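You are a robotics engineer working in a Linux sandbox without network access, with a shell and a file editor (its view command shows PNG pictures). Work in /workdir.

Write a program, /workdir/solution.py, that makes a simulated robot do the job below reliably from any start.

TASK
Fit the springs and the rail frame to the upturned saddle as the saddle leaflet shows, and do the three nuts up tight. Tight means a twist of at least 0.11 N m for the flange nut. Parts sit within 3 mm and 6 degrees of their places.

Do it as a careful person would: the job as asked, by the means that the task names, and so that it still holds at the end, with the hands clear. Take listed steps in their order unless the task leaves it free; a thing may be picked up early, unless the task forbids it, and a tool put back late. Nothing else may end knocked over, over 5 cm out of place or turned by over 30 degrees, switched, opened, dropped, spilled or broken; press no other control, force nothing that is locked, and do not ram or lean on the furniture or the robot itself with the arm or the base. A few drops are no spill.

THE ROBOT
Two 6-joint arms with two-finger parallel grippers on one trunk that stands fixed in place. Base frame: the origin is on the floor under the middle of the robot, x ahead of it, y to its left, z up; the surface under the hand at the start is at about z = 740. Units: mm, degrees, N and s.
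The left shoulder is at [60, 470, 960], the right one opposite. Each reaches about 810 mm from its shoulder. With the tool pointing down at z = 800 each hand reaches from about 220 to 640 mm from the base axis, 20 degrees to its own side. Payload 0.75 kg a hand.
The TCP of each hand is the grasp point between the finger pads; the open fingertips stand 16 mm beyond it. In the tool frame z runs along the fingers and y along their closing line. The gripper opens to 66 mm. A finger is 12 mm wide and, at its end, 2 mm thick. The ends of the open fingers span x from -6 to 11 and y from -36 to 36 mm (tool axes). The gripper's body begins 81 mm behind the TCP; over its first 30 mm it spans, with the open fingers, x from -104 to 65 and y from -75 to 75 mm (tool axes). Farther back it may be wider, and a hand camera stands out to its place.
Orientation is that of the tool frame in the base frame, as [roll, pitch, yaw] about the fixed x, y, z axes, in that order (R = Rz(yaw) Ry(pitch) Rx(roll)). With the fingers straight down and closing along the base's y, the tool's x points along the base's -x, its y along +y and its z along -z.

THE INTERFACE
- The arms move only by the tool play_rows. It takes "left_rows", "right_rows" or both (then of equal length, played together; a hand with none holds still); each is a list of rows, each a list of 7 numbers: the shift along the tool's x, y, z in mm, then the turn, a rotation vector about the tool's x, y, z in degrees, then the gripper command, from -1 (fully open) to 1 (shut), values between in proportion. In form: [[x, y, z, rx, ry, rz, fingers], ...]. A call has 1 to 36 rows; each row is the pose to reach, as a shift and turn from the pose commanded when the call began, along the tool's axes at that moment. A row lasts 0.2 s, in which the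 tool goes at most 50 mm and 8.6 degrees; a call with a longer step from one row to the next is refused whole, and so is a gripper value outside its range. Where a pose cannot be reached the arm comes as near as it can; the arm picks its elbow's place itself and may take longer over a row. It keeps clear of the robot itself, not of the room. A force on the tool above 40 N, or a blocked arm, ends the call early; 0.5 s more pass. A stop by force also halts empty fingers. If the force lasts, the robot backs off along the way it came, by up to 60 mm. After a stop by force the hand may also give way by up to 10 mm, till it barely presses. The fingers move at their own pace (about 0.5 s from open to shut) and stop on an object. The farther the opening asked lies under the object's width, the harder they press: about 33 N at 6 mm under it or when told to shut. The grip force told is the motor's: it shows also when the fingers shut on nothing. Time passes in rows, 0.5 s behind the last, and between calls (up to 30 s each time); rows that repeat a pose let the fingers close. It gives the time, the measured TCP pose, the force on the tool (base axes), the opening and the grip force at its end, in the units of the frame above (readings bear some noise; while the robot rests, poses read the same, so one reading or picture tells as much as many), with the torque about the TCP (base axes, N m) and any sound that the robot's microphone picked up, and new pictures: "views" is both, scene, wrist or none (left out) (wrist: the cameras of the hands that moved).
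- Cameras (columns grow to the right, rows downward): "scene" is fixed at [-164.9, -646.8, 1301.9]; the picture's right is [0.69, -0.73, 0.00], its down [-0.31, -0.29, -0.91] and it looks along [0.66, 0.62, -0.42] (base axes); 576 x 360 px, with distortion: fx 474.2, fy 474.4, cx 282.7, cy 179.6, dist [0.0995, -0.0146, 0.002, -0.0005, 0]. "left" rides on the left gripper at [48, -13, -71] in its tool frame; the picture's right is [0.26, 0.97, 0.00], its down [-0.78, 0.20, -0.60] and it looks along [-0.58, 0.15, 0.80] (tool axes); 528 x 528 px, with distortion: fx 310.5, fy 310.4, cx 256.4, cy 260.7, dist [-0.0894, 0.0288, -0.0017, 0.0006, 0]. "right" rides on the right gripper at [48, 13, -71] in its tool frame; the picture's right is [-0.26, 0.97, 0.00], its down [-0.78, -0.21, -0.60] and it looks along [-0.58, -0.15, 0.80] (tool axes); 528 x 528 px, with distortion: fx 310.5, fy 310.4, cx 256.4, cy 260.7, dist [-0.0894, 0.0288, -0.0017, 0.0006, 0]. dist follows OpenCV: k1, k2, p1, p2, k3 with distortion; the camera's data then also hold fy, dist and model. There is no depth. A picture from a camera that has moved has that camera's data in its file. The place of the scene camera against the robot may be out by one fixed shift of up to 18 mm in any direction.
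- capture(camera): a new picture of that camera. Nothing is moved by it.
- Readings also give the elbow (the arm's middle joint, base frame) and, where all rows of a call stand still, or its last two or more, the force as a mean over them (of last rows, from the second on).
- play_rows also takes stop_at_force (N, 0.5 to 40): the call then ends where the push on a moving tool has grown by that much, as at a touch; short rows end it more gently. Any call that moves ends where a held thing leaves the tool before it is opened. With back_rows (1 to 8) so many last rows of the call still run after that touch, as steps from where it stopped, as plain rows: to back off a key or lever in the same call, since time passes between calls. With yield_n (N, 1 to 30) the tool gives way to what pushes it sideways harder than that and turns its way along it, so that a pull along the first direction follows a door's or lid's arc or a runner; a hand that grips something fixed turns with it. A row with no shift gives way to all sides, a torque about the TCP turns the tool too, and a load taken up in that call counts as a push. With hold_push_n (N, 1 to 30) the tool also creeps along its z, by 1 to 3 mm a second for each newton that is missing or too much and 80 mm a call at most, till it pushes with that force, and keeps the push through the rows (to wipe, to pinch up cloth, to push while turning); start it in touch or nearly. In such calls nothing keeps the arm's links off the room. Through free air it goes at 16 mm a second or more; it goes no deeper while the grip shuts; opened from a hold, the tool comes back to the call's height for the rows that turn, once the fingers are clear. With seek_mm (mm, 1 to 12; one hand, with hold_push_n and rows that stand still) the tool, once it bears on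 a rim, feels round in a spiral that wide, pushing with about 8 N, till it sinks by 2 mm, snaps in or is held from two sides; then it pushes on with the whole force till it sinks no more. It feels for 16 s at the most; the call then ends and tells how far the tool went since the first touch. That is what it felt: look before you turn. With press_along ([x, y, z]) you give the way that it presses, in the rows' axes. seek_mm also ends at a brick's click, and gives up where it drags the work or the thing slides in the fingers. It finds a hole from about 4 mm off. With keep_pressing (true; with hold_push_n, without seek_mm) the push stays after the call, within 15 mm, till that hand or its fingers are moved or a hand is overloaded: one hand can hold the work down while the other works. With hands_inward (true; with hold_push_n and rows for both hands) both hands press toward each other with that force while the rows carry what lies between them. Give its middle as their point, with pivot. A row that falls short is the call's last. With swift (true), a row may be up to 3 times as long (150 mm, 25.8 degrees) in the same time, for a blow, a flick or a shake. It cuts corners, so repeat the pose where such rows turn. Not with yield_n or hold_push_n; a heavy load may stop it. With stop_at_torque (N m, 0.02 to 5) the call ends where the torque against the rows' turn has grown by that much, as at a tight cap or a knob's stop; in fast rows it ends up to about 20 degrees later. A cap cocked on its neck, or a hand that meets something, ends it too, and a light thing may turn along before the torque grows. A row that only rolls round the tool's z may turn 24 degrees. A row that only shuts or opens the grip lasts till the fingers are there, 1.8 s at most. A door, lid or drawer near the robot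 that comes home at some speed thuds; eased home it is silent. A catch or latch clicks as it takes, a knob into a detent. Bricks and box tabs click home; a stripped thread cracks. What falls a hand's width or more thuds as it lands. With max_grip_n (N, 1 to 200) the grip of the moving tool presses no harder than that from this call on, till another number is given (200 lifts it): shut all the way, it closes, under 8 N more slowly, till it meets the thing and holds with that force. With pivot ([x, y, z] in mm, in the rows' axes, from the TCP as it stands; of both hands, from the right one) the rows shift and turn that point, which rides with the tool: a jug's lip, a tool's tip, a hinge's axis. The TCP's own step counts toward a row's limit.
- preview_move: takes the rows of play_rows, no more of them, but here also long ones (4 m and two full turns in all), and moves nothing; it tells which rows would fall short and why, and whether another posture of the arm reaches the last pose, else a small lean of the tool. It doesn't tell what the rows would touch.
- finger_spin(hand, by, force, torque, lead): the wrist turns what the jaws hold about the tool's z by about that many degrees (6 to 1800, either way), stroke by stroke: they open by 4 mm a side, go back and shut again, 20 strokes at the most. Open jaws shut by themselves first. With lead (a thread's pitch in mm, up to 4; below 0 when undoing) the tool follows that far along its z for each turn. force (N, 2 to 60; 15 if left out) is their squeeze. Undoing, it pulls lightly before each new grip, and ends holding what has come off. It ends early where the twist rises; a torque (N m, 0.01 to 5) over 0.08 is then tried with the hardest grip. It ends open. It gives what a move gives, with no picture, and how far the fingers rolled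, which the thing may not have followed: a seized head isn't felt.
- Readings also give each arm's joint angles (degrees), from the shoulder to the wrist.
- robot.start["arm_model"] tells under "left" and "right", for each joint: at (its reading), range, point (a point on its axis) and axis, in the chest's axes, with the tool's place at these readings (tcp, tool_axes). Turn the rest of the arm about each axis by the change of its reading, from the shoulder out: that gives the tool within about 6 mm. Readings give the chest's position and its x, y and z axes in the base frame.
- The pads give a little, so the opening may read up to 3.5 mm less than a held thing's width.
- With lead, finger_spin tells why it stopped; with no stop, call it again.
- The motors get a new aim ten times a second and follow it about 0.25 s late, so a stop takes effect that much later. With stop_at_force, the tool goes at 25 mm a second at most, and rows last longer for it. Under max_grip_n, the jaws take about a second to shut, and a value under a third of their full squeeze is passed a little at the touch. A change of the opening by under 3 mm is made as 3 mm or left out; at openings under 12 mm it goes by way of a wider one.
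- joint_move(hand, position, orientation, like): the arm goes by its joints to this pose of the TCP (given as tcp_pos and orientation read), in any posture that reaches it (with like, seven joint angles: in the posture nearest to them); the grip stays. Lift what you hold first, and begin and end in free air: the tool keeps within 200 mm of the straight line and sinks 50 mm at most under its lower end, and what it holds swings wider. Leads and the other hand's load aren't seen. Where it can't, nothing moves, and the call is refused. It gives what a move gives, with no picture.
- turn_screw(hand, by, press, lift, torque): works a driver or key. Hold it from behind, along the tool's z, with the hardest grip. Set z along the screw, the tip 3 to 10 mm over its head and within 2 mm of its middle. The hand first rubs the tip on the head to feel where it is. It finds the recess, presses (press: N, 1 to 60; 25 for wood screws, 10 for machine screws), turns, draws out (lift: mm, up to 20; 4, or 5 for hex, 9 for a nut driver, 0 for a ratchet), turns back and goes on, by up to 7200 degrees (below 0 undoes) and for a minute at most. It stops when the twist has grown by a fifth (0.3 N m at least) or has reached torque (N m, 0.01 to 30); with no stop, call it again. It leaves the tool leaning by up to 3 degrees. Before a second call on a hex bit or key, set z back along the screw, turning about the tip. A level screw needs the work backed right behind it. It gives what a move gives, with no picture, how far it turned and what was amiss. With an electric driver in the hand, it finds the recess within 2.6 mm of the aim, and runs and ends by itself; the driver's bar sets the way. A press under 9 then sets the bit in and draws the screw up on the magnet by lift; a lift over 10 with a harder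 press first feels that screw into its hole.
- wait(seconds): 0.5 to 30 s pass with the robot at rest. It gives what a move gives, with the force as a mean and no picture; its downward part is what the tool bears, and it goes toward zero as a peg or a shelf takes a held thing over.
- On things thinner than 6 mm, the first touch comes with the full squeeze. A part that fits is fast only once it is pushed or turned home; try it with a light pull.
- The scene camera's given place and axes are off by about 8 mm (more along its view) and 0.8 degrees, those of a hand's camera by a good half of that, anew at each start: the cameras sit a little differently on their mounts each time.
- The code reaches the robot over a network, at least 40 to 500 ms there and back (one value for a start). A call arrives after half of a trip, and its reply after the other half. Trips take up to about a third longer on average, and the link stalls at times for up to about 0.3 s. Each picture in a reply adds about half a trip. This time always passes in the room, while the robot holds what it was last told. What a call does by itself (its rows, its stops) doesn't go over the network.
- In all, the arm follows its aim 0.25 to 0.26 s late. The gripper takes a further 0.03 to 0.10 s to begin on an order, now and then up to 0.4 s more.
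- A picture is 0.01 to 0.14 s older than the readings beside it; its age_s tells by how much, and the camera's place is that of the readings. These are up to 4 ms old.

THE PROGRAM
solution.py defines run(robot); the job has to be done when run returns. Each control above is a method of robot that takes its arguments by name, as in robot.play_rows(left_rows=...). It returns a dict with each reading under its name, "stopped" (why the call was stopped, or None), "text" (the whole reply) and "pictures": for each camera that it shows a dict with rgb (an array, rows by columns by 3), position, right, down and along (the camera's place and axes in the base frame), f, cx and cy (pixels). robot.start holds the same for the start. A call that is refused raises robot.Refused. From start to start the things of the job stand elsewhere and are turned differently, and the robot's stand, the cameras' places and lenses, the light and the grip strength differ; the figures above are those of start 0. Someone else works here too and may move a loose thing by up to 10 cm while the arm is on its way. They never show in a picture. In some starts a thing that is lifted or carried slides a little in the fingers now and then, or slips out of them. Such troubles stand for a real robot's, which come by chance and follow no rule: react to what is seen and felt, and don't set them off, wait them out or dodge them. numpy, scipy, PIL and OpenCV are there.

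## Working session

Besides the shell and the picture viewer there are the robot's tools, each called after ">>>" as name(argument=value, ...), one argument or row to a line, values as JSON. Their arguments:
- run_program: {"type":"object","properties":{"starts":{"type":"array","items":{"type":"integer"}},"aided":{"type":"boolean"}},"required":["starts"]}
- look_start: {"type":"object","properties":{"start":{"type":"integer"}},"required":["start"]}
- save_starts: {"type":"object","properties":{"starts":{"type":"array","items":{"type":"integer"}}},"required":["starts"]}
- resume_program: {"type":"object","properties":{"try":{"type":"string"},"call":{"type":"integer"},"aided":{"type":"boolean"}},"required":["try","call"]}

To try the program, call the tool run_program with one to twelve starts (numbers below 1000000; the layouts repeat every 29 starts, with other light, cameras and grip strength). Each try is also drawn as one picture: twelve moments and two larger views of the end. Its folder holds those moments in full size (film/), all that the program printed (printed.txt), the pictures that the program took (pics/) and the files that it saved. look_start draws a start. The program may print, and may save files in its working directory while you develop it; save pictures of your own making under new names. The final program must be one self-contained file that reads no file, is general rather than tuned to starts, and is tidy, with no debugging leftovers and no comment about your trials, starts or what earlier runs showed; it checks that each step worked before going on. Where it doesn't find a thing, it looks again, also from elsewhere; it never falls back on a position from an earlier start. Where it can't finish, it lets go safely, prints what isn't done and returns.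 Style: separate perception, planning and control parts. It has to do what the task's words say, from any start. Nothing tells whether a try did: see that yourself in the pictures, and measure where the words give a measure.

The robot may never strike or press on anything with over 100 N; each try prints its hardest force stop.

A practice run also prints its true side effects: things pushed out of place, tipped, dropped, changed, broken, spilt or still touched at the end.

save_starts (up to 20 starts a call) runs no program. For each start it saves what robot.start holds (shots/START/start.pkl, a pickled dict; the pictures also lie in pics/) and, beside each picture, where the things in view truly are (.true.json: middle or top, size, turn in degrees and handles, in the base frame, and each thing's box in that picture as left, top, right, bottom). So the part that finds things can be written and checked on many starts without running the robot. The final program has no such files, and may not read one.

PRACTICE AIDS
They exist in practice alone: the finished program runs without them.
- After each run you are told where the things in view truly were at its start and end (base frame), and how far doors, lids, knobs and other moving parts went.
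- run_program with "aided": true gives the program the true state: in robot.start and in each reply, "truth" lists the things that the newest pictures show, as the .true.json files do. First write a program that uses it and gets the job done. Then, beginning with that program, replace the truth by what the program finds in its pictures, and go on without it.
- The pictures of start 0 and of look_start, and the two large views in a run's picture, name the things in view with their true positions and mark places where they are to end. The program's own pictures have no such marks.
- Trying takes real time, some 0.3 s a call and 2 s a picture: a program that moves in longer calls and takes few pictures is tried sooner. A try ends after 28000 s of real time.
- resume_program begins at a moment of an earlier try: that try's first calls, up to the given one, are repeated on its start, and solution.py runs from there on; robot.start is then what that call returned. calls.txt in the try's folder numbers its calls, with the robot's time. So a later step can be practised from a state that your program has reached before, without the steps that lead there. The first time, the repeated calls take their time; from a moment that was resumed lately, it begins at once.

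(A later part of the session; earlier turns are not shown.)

```bash
cd /workdir && cat src/50_kinematics.py src/60_scene.py
```

```text
# ======================================================================================
# The arm as a linkage, and how far it truly is from where its motors read
# ======================================================================================


def spin(axis, angle):
    cos, sin = np.cos(np.radians(angle)), np.sin(np.radians(angle))
    a, b = (axis + 1) % 3, (axis + 2) % 3
    matrix = np.zeros(np.shape(angle) + (3, 3))
    matrix[..., axis, axis] = 1
    matrix[..., a, a], matrix[..., a, b], matrix[..., b, a], matrix[..., b, b] = cos, -sin, sin, cos
    return matrix


def read_pose(reply, side):
    angles = Rotation.from_euler("xyz", reply[side + "_orientation"], degrees=True)
    return pose(reply[side + "_tcp_pos"], angles.as_matrix())


class Linkage:
    """Joints: waist, shoulder, elbow, forearm roll, wrist pitch and tool roll; all zero is stretched out."""

    AXES, LISTED = (2, 1, 1, 0, 1, 0), [0, 1, 3, 4, 5, 6]
    TOOL = np.array([[0, 0, 1], [0, 1, 0], [-1, 0, 0]], float)

    def __init__(self, start, side):
        model = start["arm_model"][side]
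        chest = pose(start["chest position"], np.array(start["chest axes"], float).T)
        points, tcp = carry(chest, model["point"])[self.LISTED], carry(chest, model["tcp"])
        self.shoulder = points[1]
        upper, fore, hand = (length(a - b) for a, b in ((points[2], points[1]), (points[4], points[2]),
                                                        (tcp, points[4])))
        self.links = (0.0, upper, fore, 0.0, hand, 0.0)
        joints = self.solve(read_pose(start, side))
        axes = np.array(model["axis"], float)[self.LISTED] @ chest[:3, :3].T
        signs = np.sign(np.sum(axes * self.chain(joints)[2], 1))
        travel = np.array(model["range"], float)[self.LISTED] - np.array(model["at"])[self.LISTED, None]
        self.low, self.high = np.sort(joints[:, None] + signs[:, None] * travel, 1).T

    def chain(self, joints):
        """The tool's pose, and a point and the direction of each joint's axis."""
        rotation, place, points, axes = np.eye(3), self.shoulder, [], []
        for axis, angle, link in zip(self.AXES, joints, self.links):
            points.append(place)
            axes.append(rotation[:, axis])
            rotation = rotation @ spin(axis, angle)
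            place = place + link * rotation[:, 0]
        return pose(place, rotation @ self.TOOL), np.array(points), np.array(axes)

    def tool(self, joints):
        return self.chain(joints)[0]

    def solve(self, tools):
        """The joints for a pose or a stack of poses; beyond reach the elbow is straight."""
        _, upper, fore, _, hand, _ = self.links
        x, y, z = (tools[..., :3, 3] - hand * tools[..., :3, 2] - self.shoulder).T
        elbow = np.arccos(np.clip((x * x + y * y + z * z - upper ** 2 - fore ** 2) / (2 * upper * fore), -1, 1))
        lift = np.arctan2(z, np.hypot(x, y)) + np.arctan2(fore * np.sin(elbow), upper + fore * np.cos(elbow))
        waist, shoulder, elbow = np.degrees([np.arctan2(y, x), -lift, elbow])
        rest = spin(1, -shoulder - elbow) @ spin(2, -waist) @ tools[..., :3, :3] @ self.TOOL.T
        wrist = np.degrees([np.arctan2(rest[..., 1, 0], -rest[..., 2, 0]), np.arccos(np.clip(rest[..., 0, 0], -1, 1)),
                            np.arctan2(rest[..., 0, 1], rest[..., 0, 2])])
        return np.array([waist, shoulder, elbow, *wrist]).T


class ArmErrors:
    """A Kalman filter from motor readings to the camera's true pose on the board.

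    Its states: each joint's fixed offset, each joint's wandering offset, a twist of the arm's base
    and a twist of the camera's mount.
    """

    OFFSET, WANDER, BASE, MOUNT = (slice(6 * k, 6 * k + 6) for k in range(4))
    OFFSET_SIGMA = np.array([1.5, 1.0, 1.0, 3.0, 2.5, 3.0])
    WANDER_SIGMA = np.array([0.12, 0.15, 0.2, 0.3, 0.3, 0.3])
    BASE_SIGMA = np.array([15.0, 15.0, 3.0, 0.1, 0.1, 2.0])
    MOUNT_SIGMA = np.array([3.0, 3.0, 3.0, 0.4, 0.4, 0.4])
    PICTURE_SIGMA = np.array([0.05, 0.05, 0.05, 0.02, 0.02, 0.02])

    def __init__(self, linkage, mount, base):
        self.linkage, self.mount, self.base = linkage, mount, base
        self.offset, self.wander = np.zeros(6), np.zeros(6)
        self.covariance = np.diag(np.r_[self.OFFSET_SIGMA, self.WANDER_SIGMA, self.BASE_SIGMA, self.MOUNT_SIGMA] ** 2)

    def camera(self, joints):
        return self.base @ self.linkage.tool(joints + self.offset + self.wander) @ self.mount

    def joints_for(self, camera):
        return self.linkage.solve(inverse(self.base) @ camera @ inverse(self.mount)) - self.offset - self.wander

    def moved(self, change):
        """A move makes the wandering offsets less sure; what they were is kept for the short run."""
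        way = length(change[:3]) + 0.3 * length(change[3:])
        kept = np.exp(-way / 60 - 0.02 - 0.04 * np.minimum(np.abs(change) / 0.3, 1))
        self.wander = self.wander * kept
        fade = np.ones(24)
        fade[self.WANDER] = kept
        self.covariance *= np.outer(fade, fade)
        self.covariance[self.WANDER, self.WANDER] += np.diag((1 - kept ** 2) * self.WANDER_SIGMA ** 2)

    def doubt_base(self, shift, angle):
        self.covariance[self.BASE, self.BASE] += np.diag([shift, shift, 0, 0, 0, angle]) ** 2

    def _slopes(self, joints):
        tool, points, axes = self.linkage.chain(joints + self.offset + self.wander)
        tool, points, axes = self.base @ tool, carry(self.base, points), axes @ self.base[:3, :3].T
        eye = carry(tool, self.mount[:3, 3])
        by_joint = np.c_[np.radians(np.cross(axes, eye - points)), axes].T
        by_base = np.eye(6)
        by_base[:3, 3:] = np.radians(np.cross(np.eye(3), eye)).T
        return np.c_[by_joint, by_joint, by_base, np.kron(np.eye(2), tool[:3, :3])]

    def spread(self, joints):
        slopes = self._slopes(joints)
        return np.linalg.cholesky(slopes @ self.covariance @ slopes.T + np.diag(self.PICTURE_SIGMA ** 2))

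    def learn(self, joints, fit):
        prior = (fit.spread @ fit.spread.T)[:6, :6]
        gain = self.covariance @ self._slopes(joints).T @ np.linalg.inv(prior)
        step = gain @ (fit.spread @ fit.steps)[:6]
        self.covariance = self.covariance - gain @ (prior - fit.covariance[:6, :6]) @ gain.T
        self.offset, self.wander = self.offset + step[self.OFFSET], self.wander + step[self.WANDER]
        self.base = nudged(np.eye(4), step[self.BASE]) @ self.base
        self.mount = nudged(self.mount, step[self.MOUNT])
        rest = twist_between(self.camera(joints), fit.pose)
        self.base = shifted(self.base, rest[:3])


# ======================================================================================
# Perception: finding the saddle and the parts, and keeping track of them
# ======================================================================================


def evidence_layer(picture, name):
    """From 0 to 1, how much each pixel looks like grey metal, a spring's coils or brass."""
    if name not in picture.evidence:
        if name == "brass":
            layer = (picture.warm - picture.wood - 0.08) / 0.2
        elif name == "grey":
            layer = (picture.wood - picture.warm - 0.06) / 0.14
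        else:
            warmth, pattern = picture.coil_layers(7)
            busy = np.clip((cv2.blur(pattern, (5, 5)) - 0.08) / 0.12, 0, 1)
            grey = np.clip((picture.wood - warmth - 0.06) / 0.14, 0, 1)
            layer = grey * (busy if name == "coil" else 1 - 0.6 * busy)
        picture.evidence[name] = np.clip(layer, 0, 1).astype(np.float32)
    return picture.evidence[name]


class Map:
    """What some pictures show over a rectangle of the board's plane, level by level."""

    CELL, LEVEL, MARGIN = 2.0, 3.0, 56

    def __init__(self, pictures, low, high):
        self.pictures, self.low, self.levels = pictures, np.asarray(low, float), {}
        self.shape = np.ceil(np.subtract(high, low) / self.CELL).astype(int)
        cells = np.stack(np.meshgrid(*(np.arange(-self.MARGIN, n + self.MARGIN) for n in self.shape), indexing="ij"), -1)
        self.grid = self.low + self.CELL * cells

    def level(self, name, z):
        key = name, round(z / self.LEVEL)
        if key not in self.levels:
            points = np.dstack([self.grid, np.full(self.grid.shape[:2], key[1] * self.LEVEL)])
            total, weight = np.zeros((2, *points.shape[:2]), np.float32)
            for picture in self.pictures:
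                pixels = picture.project(points)
                nearness = picture.shows(pixels) * (200 / np.linalg.norm(points - picture.eye, axis=-1)) ** 2
                total += nearness * picture.sample(evidence_layer(picture, name), pixels)
                weight += nearness
            self.levels[key] = total / np.maximum(weight, 1e-6), (weight > 0).astype(np.float32)
        return self.levels[key]

    def _mean(self, name, probes):
        total, seen = np.zeros((2, *self.shape), np.float32)
        for x, y, z in probes:
            i, j = np.clip(np.rint(np.array([x, y]) / self.CELL).astype(int) + self.MARGIN, 0, 2 * self.MARGIN)
            values, shown = self.level(name, z)
            total += values[i:i + self.shape[0], j:j + self.shape[1]]
            seen += shown[i:i + self.shape[0], j:j + self.shape[1]]
        return total / np.maximum(seen, 0.75 * len(probes))

    def peaks(self, name, inside, outside, attitudes, count, apart):
        """The best poses, with their scores, among the attitudes shifted anywhere in the rectangle."""
        scores = np.array([self._mean(name, carry(attitude, inside)) - self._mean(name, carry(attitude, outside))
                           for attitude in attitudes])
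        which, best = scores.argmax(0), scores.max(0)
        places = self.grid[self.MARGIN:-self.MARGIN, self.MARGIN:-self.MARGIN]
        found = []
        for _ in range(count):
            cell = np.unravel_index(best.argmax(), best.shape)
            found.append((float(best[cell]), shifted(attitudes[which[cell]], np.r_[places[cell], 0])))
            best[np.linalg.norm(places - places[cell], axis=-1) < apart] = -1
        return found


def saddle_guesses(picture):
    """Poses of the saddle that would explain a picture whose own pose is as the motors read it."""
    plate = Prism(PLATE, 0, 0, IRON)
    grid = np.array([(x, y, PLATE_TOP) for x in range(-72, 73, 12) for y in range(62, 110, 9)], float)
    core = np.all([plate.covers(grid + shift) for shift in circle(6) * 4], 0)
    nose = [(x, y, PLATE_TOP) for x in (-11, 11) for y in (-104, -92, -79)]
    leather = [(x, y, PLATE_TOP) for x, y in mirrored([(0, 57), (20, 51), (40, 45), (60, 40), (0, 30), (0, 0), (0, -30),
                                                       (0, -60), (30, 120), (60, 115), (85, 98), (96, 70), (25, -90)])]
    picture.wood = float(np.median(picture.warm[picture.free]))
    seen = Map([picture], picture.eye[:2] - (120, 380), picture.eye[:2] + (380, 380))
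    attitudes = [flat_pose(0, 0, TABLE_Z + BOARD_THICKNESS, yaw) for yaw in np.arange(-30, 31, 3)]
    return seen.peaks("grey", np.r_[grid[core], nose], np.array(leather), attitudes, 6, 14)


class Scene:
    """What is known of the board, the saddle and the parts."""

    LOW, HIGH = -BOARD_HALF - (75, 60), BOARD_HALF + (45, 60)
    SLIDES = np.eye(6)[:, [0, 1, 5]]
    BARE_WOOD = np.array([(x, y, 0) for x in range(-140, 141, 14) for y in range(-360, 361, 14)
                          if abs(y) > 140 or abs(x + 25) > 65 + 0.5 * max(y + 20, 0)], float)

    def __init__(self):
        self.board, self.saddle = board_body(), saddle_body()
        self.loose, self.fitted = [], []
        self.surroundings, self.saddle_doubt = surroundings(), np.diag([0.5, 0.5, 0.2]) ** 2

    def bodies(self, but=None):
        return [body for body in [self.board, self.saddle] + self.loose + self.fitted if body is not but]

    def obstacles(self, but=None):
        """Balls (x, y, z, radius) that cover everything standing on the table."""
        return np.concatenate([self.surroundings] + [np.c_[body.surface()] for body in self.bodies(but)])

    def judge_wood(self, picture, otherwise):
        pixels = picture.project(self.BARE_WOOD)
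        pixels = pixels[picture.shows(pixels)]
        picture.wood = float(np.median(picture.sample(picture.warm, pixels[None]))) if len(pixels) > 25 else otherwise

    def locate_camera(self, picture, spread, held=lambda camera: []):
        """Fits the camera's pose and, with it, where the saddle has slid to between its pegs."""
        def sight(camera, saddle):
            picture.pose, slide = camera, saddle @ inverse(self.saddle.pose)
            riding = [body.at(slide @ body.pose) for body in [self.saddle] + self.fitted if body.sharp]
            lying = [body for body in [self.board] + self.loose if body.sharp]
            edges = clear_edges(picture, riding + lying, [body for body in self.bodies() if not body.sharp] + held(camera))
            return [(edges, np.c_[-edges.slopes(picture.eye),
                                  edges.slopes(saddle[:3, 3]) * (edges.owners < len(riding))[:, None]])]

        start = picture.pose
        fit = Fit(sight, [start, self.saddle.pose], block_diag(spread, self.SLIDES @ np.linalg.cholesky(self.saddle_doubt)))
        picture.pose = start
        return fit

    def follow_saddle(self, fit):
        slide = fit.poses[1] @ inverse(self.saddle.pose)
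        for body in [self.saddle] + self.fitted:
            body.pose = slide @ body.pose
        self.saddle_doubt = self.SLIDES.T @ fit.covariance[6:, 6:] @ self.SLIDES + np.diag([0.15, 0.15, 0.06]) ** 2

    def saddle_touched(self):
        self.saddle_doubt = self.saddle_doubt + np.diag([1.2, 1.2, 0.6]) ** 2

    def refit(self, part, pictures, shift=2.0, rise=1.0, tilt=1.0, yaw=4.0):
        """The part's pose from pictures, near where it is thought to be."""
        spread = np.diag([shift, shift, rise, tilt, tilt, yaw if part.kind.period else 0.0])
        if abs(part.pose[2, 2]) < 0.5:
            spread[5, 5] = yaw
        middle = carry(part.pose, (0, 0, part.kind.height / 2)) - part.pose[:3, 3]
        spread[:3] += np.radians(np.cross(middle, spread[3:].T)).T
        return fit_body(part, pictures, self.bodies(but=part), spread)

    def pin_down(self, part, pictures, doubt):
        """As refit, but a part that stands level on its seat, the board or the table is put at just that height."""
        free = self.refit(part, pictures, doubt, doubt / 2, doubt / 2 + 0.5, doubt)
        place, axis = free.pose[:3, 3], free.pose[:3, 2]
        seats = [z for x, y, z in SEATS.get(part.kind, ()) if length(place[:2] - (x, y)) < 5]
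        height = seats[0] if seats else float(floor_height(place))
        if abs(place[2] - height) > 4 or angle_between(axis, Z_AXIS) > 7 or (part.kind is FRAME and not seats):
            return free
        level = turned_about(free.pose, carry(free.pose, (0, 0, part.kind.height / 2)), swing(axis, Z_AXIS))
        sight = level[:3, 3] - pictures[0].eye
        level = shifted(level, sight * (height - level[2, 3]) / sight[2])
        resting = fit_body(part.at(level), pictures, self.bodies(but=part), self.SLIDES * (1.5, 1.5, 3 * bool(part.kind.period)))
        return resting if resting.share > 0.8 * free.share else free

    def discover(self, kinds, pictures, low, high, wanted):
        """Adds to the loose parts up to `wanted` of these look-alike kinds that the pictures show in a rectangle."""
        kind, seen, found = kinds[0], Map(pictures, low, high), []
        for attitudes in resting_attitudes(kind):
            peaks = seen.peaks(kind.evidence, kind.inside, kind.outside, attitudes, wanted + 6, kind.radius / 2 + 8)
            guesses = [(score, Part(kind, where)) for score, where in peaks if score > kind.least_score]
            for score, part in [guess for guess in guesses if not self.overlaps(guess[1])][:wanted + 1]:
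                views = best_views(part, pictures)
                if views and kind is LOWER_CUP and not shows_spigot(part, views):
                    part = Part(UPPER_CUP, part.pose)
                if views and part.kind in kinds:
                    part.pose = self.refit(part, views, 4.0, 4.0, 5.0, 20.0 if kind is NUT else 5.0).pose
                    fit = self.pin_down(part, views, 3.0)
                    part.pose = fit.pose
                    if fit.count >= 25 and fit.share > part.kind.least_share:
                        found.append((fit.share + 0.5 * score, part))
        added = []
        for _, part in sorted(found, key=lambda entry: -entry[0]):
            if len(added) < wanted and not self.overlaps(part):
                added.append(part)
                self.loose.append(part)
        return added

    def overlaps(self, part):
        """Whether something known stands where the part would be."""
        core = carry(part.pose, part.kind.inside)
        studs = carry(self.saddle.pose, STUD_TIPS)
        plate = carry(self.saddle.pose, [(x, y, 0) for x in range(-72, 73, 12) for y in (66, 80, 94)])
        posts = np.array([solid.centre for solid in self.board.solids if isinstance(solid, Disc)])
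        if part.kind is not FRAME and np.linalg.norm((np.r_[studs, plate, posts] - core.mean(0))[:, :2], axis=1).min() < 11:
            return True
        for other in self.loose + self.fitted:
            gaps = np.linalg.norm((core[:, None] - carry(other.pose, other.kind.inside))[..., :2], axis=2).min(1)
            middle = length((core.mean(0) - carry(other.pose, other.kind.inside).mean(0))[:2])
            if np.mean(gaps < 6) > 0.5 or (other.kind.period == 0 and middle < other.kind.radius):
                return True
        return False


def shows_spigot(cup, pictures):
    """Whether a cup has the dark ring of a spigot on its upper side."""
    spokes = circle(24)[:, None] * np.arange(9, 19, 0.5)[:, None] + 7 * Z_AXIS
    depths = []
    for picture in pictures:
        pixels = picture.project(carry(cup.pose, spokes))
        values = picture.sample(picture.bright, pixels)[picture.shows(pixels).all(1)]
        depths += list(1 - values[:, 2:-2].min(1) / np.minimum(values[:, :4].mean(1), values[:, -4:].mean(1)))
    return bool(depths) and np.median(depths) > 0.06


def resting_attitudes(kind):
    """Groups of poses, over the origin, in which a part of that kind may lie."""
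    if kind is FRAME:
        nose_down = pose((0, 0, 14), turn(9.5 * X_AXIS))
        return [[flat_pose(0, 0, 0, yaw) @ nose_down for yaw in range(0, 360, 3)], [pose((0, 0, FRAME_ON_POSTS[2, 3]))]]
    if kind.evidence == "coil":
        on_side = pose((-kind.height / 2, 0, kind.radius - 3), turn(90 * Y_AXIS))
        return [[pose((0, 0, z)) for z in (0, -BOARD_THICKNESS)], [flat_pose(0, 0, 0, yaw) @ on_side for yaw in range(0, 180, 15)]]
    yaws = range(0, 180, 4) if kind is BRACE else [0]
    return [[flat_pose(0, 0, z, yaw) for yaw in yaws for z in (0, 7)]]


def best_views(part, pictures, count=3):
    """The pictures that show the most of a part, and largest."""
    points = carry(part.pose, part.kind.inside)
    shares = [np.mean(picture.shows(picture.project(points))) for picture in pictures]
    worth = [share ** 2 / length(picture.eye - points.mean(0)) for share, picture in zip(shares, pictures)]
    return [pictures[k] for k in np.argsort(worth)[::-1][:count] if shares[k] > 0.45]
```

```bash
cd /workdir && cat src/70_planning.py
```

```text
# ======================================================================================
# Planning: where the tool goes
# ======================================================================================

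DOWN = np.diag([-1.0, 1.0, -1.0])
LEAST_ELBOW = 24.0


def tool_at(tip, yaw, pitch=0.0):
    """The tool with its fingertips at a point, pointing down and by `pitch` toward `yaw`."""
    rotation = spin(2, yaw) @ spin(1, -pitch) @ DOWN
    return pose(tip - rotation @ FINGERTIP, rotation)


def raised(poses, height):
    return pose((0, 0, height)) @ poses


def excess(values, scale):
    return (np.maximum(values, 0) / scale) ** 2


def strain(arm, tools):
    """How awkward a pose, or each of a stack of poses, is for an arm: 0 is easy, infinite out of reach."""
    joints = arm.joints_for(tools)
    room = np.minimum(joints - arm.linkage.low, arm.linkage.high - joints)
    _, _, elbow, forearm, wrist, roll = joints.T
    reachable = (elbow > LEAST_ELBOW) & (wrist > 14) & (room.min(-1) > 4) & (np.abs(forearm) < 110)
    cost = excess(45 - elbow, 20) + excess(35 - wrist, 15) + excess(30 - room[..., 5], 25) + (roll / 150) ** 2
    return np.where(reachable, cost, np.inf)


def outward(arm, point):
    return bearing(np.subtract(point, arm.shoulder))


def viewpoint(arm, point, distance, turn_by=0.0):
    """A pose from which the hand's camera sees the point well clear of the fingers."""
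    def option(pitch):
        rotation = tool_at(np.zeros(3), outward(arm, point) + turn_by, pitch)[:3, :3]
        tool = pose(point - rotation @ (arm.mount[:3, 3] * (1, 0, 1) + distance * unit((-0.36, 0, 0.93))), rotation)
        return strain(arm, tool) + ((pitch + 5) / 20) ** 2, tool

    cost, tool = min((option(pitch) for pitch in range(-10, 46, 5)), key=lambda entry: entry[0])
    return tool if np.isfinite(cost) else None


def straight_path(arm, start, end):
    """Joint angles along a straight line of the fingertips. The wrist turns the way its joints allow."""
    first, last = arm.joints_for(start), arm.joints_for(end)
    tips = carry(start, FINGERTIP), carry(end, FINGERTIP)
    count = 2 + int(max(length(tips[1] - tips[0]) / 8, np.abs(last - first).max() / 2))
    twist = twist_between(start, end)
    path = []
    for share in np.linspace(0, 1, count):
        blend = first + share * (last - first)
        near = length(twist[3:]) < 20 and abs(last[5] - first[5]) < 90
        rotation = turn(share * twist[3:]) @ start[:3, :3] if near else arm.tool_for(blend)[:3, :3]
        joints = arm.joints_for(pose(tips[0] + share * (tips[1] - tips[0]) - rotation @ FINGERTIP, rotation))
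        usable = np.abs(joints - blend)[3:].max() < 45 and joints[2] > 12 and abs(joints[5]) < 174
        if not usable:
            return [first + share * (last - first) for share in np.linspace(0, 1, count)]
        path.append(joints)
    return path


def paced(linkage, path, step):
    """The path cut into rows of at most `step` mm, with a soft start and end."""
    tools = [linkage.tool(joints) for joints in path]
    twists = np.array([twist_between(a, b) for a, b in zip(tools, tools[1:])])
    costs = np.maximum(np.linalg.norm(twists[:, :3], axis=1) / step, np.linalg.norm(twists[:, 3:], axis=1) / 6.2)
    marks = np.r_[0, np.cumsum(costs + 1e-9)]
    speeds = next(speeds for speeds in (np.minimum(np.minimum(0.45 * np.arange(1, n + 1), 0.3 * np.arange(n, 0, -1)), 1)
                                        for n in itertools.count(1)) if speeds.sum() >= marks[-1])
    stops = np.cumsum(speeds) / speeds.sum() * marks[-1]
    return np.array([np.interp(stops, marks, column) for column in np.transpose(path)]).T


# ======================================================================================
# Planning: grips, room for the hand, and ways over the obstacles
# ======================================================================================

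TIP_HALF_WIDTH = 5.5


def finger_points(corners, opening):
    return np.concatenate([(corners + shift) * mirror for mirror, shift in finger_frames(opening)])


def clearance(tool, openings, balls, between=np.False_):
    """The least gap from the hand to the balls. The fingers ignore those under them or marked as `between`."""
    local = carry(inverse(tool), balls[:, :3])
    gaps = [hull.distance(local) - balls[:, 3] for hull in HAND_HULLS]
    lowest = carry(tool, finger_points(FINGER_CORNERS[0], openings[0]))[:, 2].min()
    outer = (balls[:, 2] + balls[:, 3] > lowest - 0.8) & ~between
    for opening in openings:
        folded = np.c_[local[outer, 0], np.abs(local[outer, 1]) - opening / 2, local[outer, 2]]
        gaps += [hull.distance(folded) - balls[outer, 3] for hull in FINGER_HULLS]
    return float(np.concatenate(gaps + [[100.0]]).min())


def floor_gaps(tool, opening):
    """How high the fingers and the hand's body are over the board or the table."""
    fingers = carry(tool, finger_points(np.concatenate(FINGER_CORNERS), opening))
    body = carry(tool, np.concatenate(HAND_CORNERS))
    return [float((points[:, 2] - floor_height(points)).min()) for points in (fingers, body)]


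class Grips:
    """The ways to take a kind of part, as tool poses in its frame.

    spots: where the lowest corner of the fingertips may be, each with a cost. Grips of one family hold
    the part alike; `flats` are the yaws at which the fingers can close on it.
    """

    def __init__(self, kind, width, spots, yaws=range(0, 360, 15), pitches=range(0, 41, 5), flats=None, own=None):
        self.width, tools, costs, families, usable = width, [], [], [], []
        for (index, (point, cost)), yaw, pitch in itertools.product(enumerate(spots), yaws, pitches):
            tool = tool_at(point + TIP_HALF_WIDTH * abs(np.sin(np.radians(pitch))) * Z_AXIS, yaw, pitch)
            if own is None or clearance(tool, (width, width + 12), own) > 1:
                tools.append(tool)
                costs.append(cost + (pitch / 25) ** 2)
                families.append((index, pitch, yaw % kind.period if kind.period > 60 else 0))
                usable.append(flats is None or yaw in flats)
        self.tools, self.costs, self.usable = np.array(tools), np.array(costs), np.array(usable)
        self.family = np.unique(families, axis=0, return_inverse=True)[1].ravel()

    def best_of_families(self, costs):
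        best = np.full(self.family.max() + 1, np.inf)
        np.minimum.at(best, self.family, costs)
        return best

    def cheapest(self, costs, family):
        return self.tools[np.argmin(np.where(self.family == family, costs, np.inf))]


def on_axis(*levels):
    return [(z * Z_AXIS, cost) for z, cost in levels]


GRIPS = {
    LOWER_CUP: Grips(LOWER_CUP, 42, on_axis((-3.5, 0), (0.4, 2))),
    UPPER_CUP: Grips(UPPER_CUP, 42, on_axis((2, 0))),
    LARGE_SPRING: Grips(LARGE_SPRING, 39, on_axis((34, 0), (46, 1))),
    NOSE_SPRING: Grips(NOSE_SPRING, 23.5, on_axis((20, 0), (28, 1))),
    BRACE: Grips(BRACE, 16, on_axis((-3.5, 0), (0.4, 2)), (0, 180), range(-20, 46, 5)),
    NUT: Grips(NUT, NUT_FLATS, on_axis((3, 0)), flats=range(30, 360, 60)),
    FRAME: Grips(FRAME, 28.8, [(TUBE * (1, 1, 0) + z * Z_AXIS, cost) for z, cost in ((6, 0), (14.5, 0.5))],
                 range(0, 360, 10), range(-15, 41, 5), own=np.c_[Body(FRAME.solids[:-1], np.eye(4)).surface()])}


class Berth:
    """A pose at which a part is taken or left, going straight up or down by `rise`."""

    SLACK = 12.0        # how much wider than the part the fingers are

    def __init__(self, scene, part, where, rise, taking):
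        self.scene, self.part, self.where, self.rise, self.taking = scene, part, where, rise, taking
        self.grips, self.known = GRIPS[part.kind], {}
        self.tools = where @ self.grips.tools

    def strains(self, arm):
        costs = strain(arm, self.tools) + strain(arm, raised(self.tools, self.rise)) + self.grips.costs / 2
        return np.where(self.grips.usable | (not self.taking), costs, np.inf)

    def costs(self, arm):
        """The cost of each grip, with the want of room counted in."""
        costs = self.strains(arm)
        for index in np.flatnonzero(np.isfinite(costs)):
            if index not in self.known:
                self.known[index] = self._crowding(self.tools[index])
            costs[index] += self.known[index]
        return costs

    @cached_property
    def _surroundings(self):
        balls = self.scene.obstacles(but=self.part)
        offsets = balls[:, :3] - self.where[:3, 3]
        near = (np.linalg.norm(offsets[:, :2], axis=1) < 230) & (balls[:, 2] + balls[:, 3] > self.where[2, 3] - 25)
        beneath = np.linalg.norm(offsets[near, :2], axis=1) < (self.part.kind.radius + 3 if self.part.kind.period <= 60 else 0)
        return balls[near], beneath

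    def _crowding(self, tool):
        width = self.grips.width
        fingers, body = floor_gaps(tool, width + self.SLACK)
        gap = min(body, *(clearance(raised(tool, z), (width, width + self.SLACK), *self._surroundings) for z in (0, 14)))
        return excess(12 - gap, 5) if gap > 1.5 and fingers > -1 else np.inf


class Move:
    """One arm carries a part from one berth to another, if `cost` is finite."""

    def __init__(self, arm, source, target, roughly=False):
        grips = source.grips
        taking, leaving = (berth.strains(arm) if roughly else berth.costs(arm) for berth in (source, target))
        totals = grips.best_of_families(taking) + grips.best_of_families(leaving)
        family = int(np.argmin(totals))
        self.arm, self.cost, self.grip = arm, float(totals[family]), grips.cheapest(taking, family)
        self.goal = target.where @ grips.cheapest(leaving, family) @ inverse(self.grip)


class Skyline:
    """The height of whatever stands within a margin of each place."""

    CELL, LOW, SHAPE = 4.0, np.array([-420.0, -720.0]), (220, 360)

    def __init__(self, balls, margin):
        heights = np.zeros(self.SHAPE, np.float32)
        np.maximum.at(heights, self._cells(balls), balls[:, 2] + balls[:, 3])
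        size = 2 * int((margin + 6) / self.CELL) + 1
        self.heights = cv2.dilate(heights, cv2.getStructuringElement(cv2.MORPH_ELLIPSE, (size, size))) + margin

    def _cells(self, points):
        return tuple(np.clip(np.rint((points[:, :2] - self.LOW) / self.CELL).astype(int), 0, np.array(self.SHAPE) - 1).T)

    def shortfall(self, points):
        return float((self.heights[self._cells(points)] - points[:, 2]).max())


def hand_points(opening):
    """Points all over the lower side of the hand."""
    def edges(corners):
        return np.concatenate([along(a, b, 14) for a, b in itertools.combinations(corners, 2)] + [corners])

    return np.concatenate([finger_points(edges(corners), opening) for corners in FINGER_CORNERS]
                          + [edges(corners) for corners in HAND_CORNERS])


def way_over(arm, end, balls, margin):
    """Joint angles from where the arm is to a pose, arching over the obstacles with what it holds."""
    points = hand_points(arm.opening)
    if arm.held:
        points = np.r_[points, arm.held.at(arm.hold).surface()[0]]
    tools = np.array([arm.tool_for(joints) for joints in straight_path(arm, arm.tool, end)])
    skyline = Skyline(balls, margin)
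    heights = np.array([tool[2, 3] + max(skyline.shortfall(carry(tool, points)), 0) for tool in tools])
    heights = np.minimum(np.maximum.accumulate(heights), np.maximum.accumulate(heights[::-1])[::-1])
    run = np.r_[0, np.cumsum(np.linalg.norm(np.diff(tools[:, :2, 3], axis=0), axis=1))]
    heights = np.maximum(heights, (heights - 1.5 * np.abs(run[:, None] - run)).max(1))
    tools = [within_reach(arm, raised(tool, height - tool[2, 3])) for tool, height in zip(tools, heights)]
    return [arm.joints, *(arm.joints_for(tool) for tool in tools), arm.joints_for(end)]


def within_reach(arm, tool):
    """The pose, leaned outward about the fingertips as far as the arm needs to reach it."""
    tip = carry(tool, FINGERTIP)
    axis = np.cross(unit((tip - arm.shoulder) * (1, 1, 0)), Z_AXIS)
    leaned = (turned_about(tool, tip, angle * axis) for angle in range(0, 40))
    return next((option for option in leaned if arm.joints_for(option)[2] > LEAST_ELBOW - 4), tool)
```

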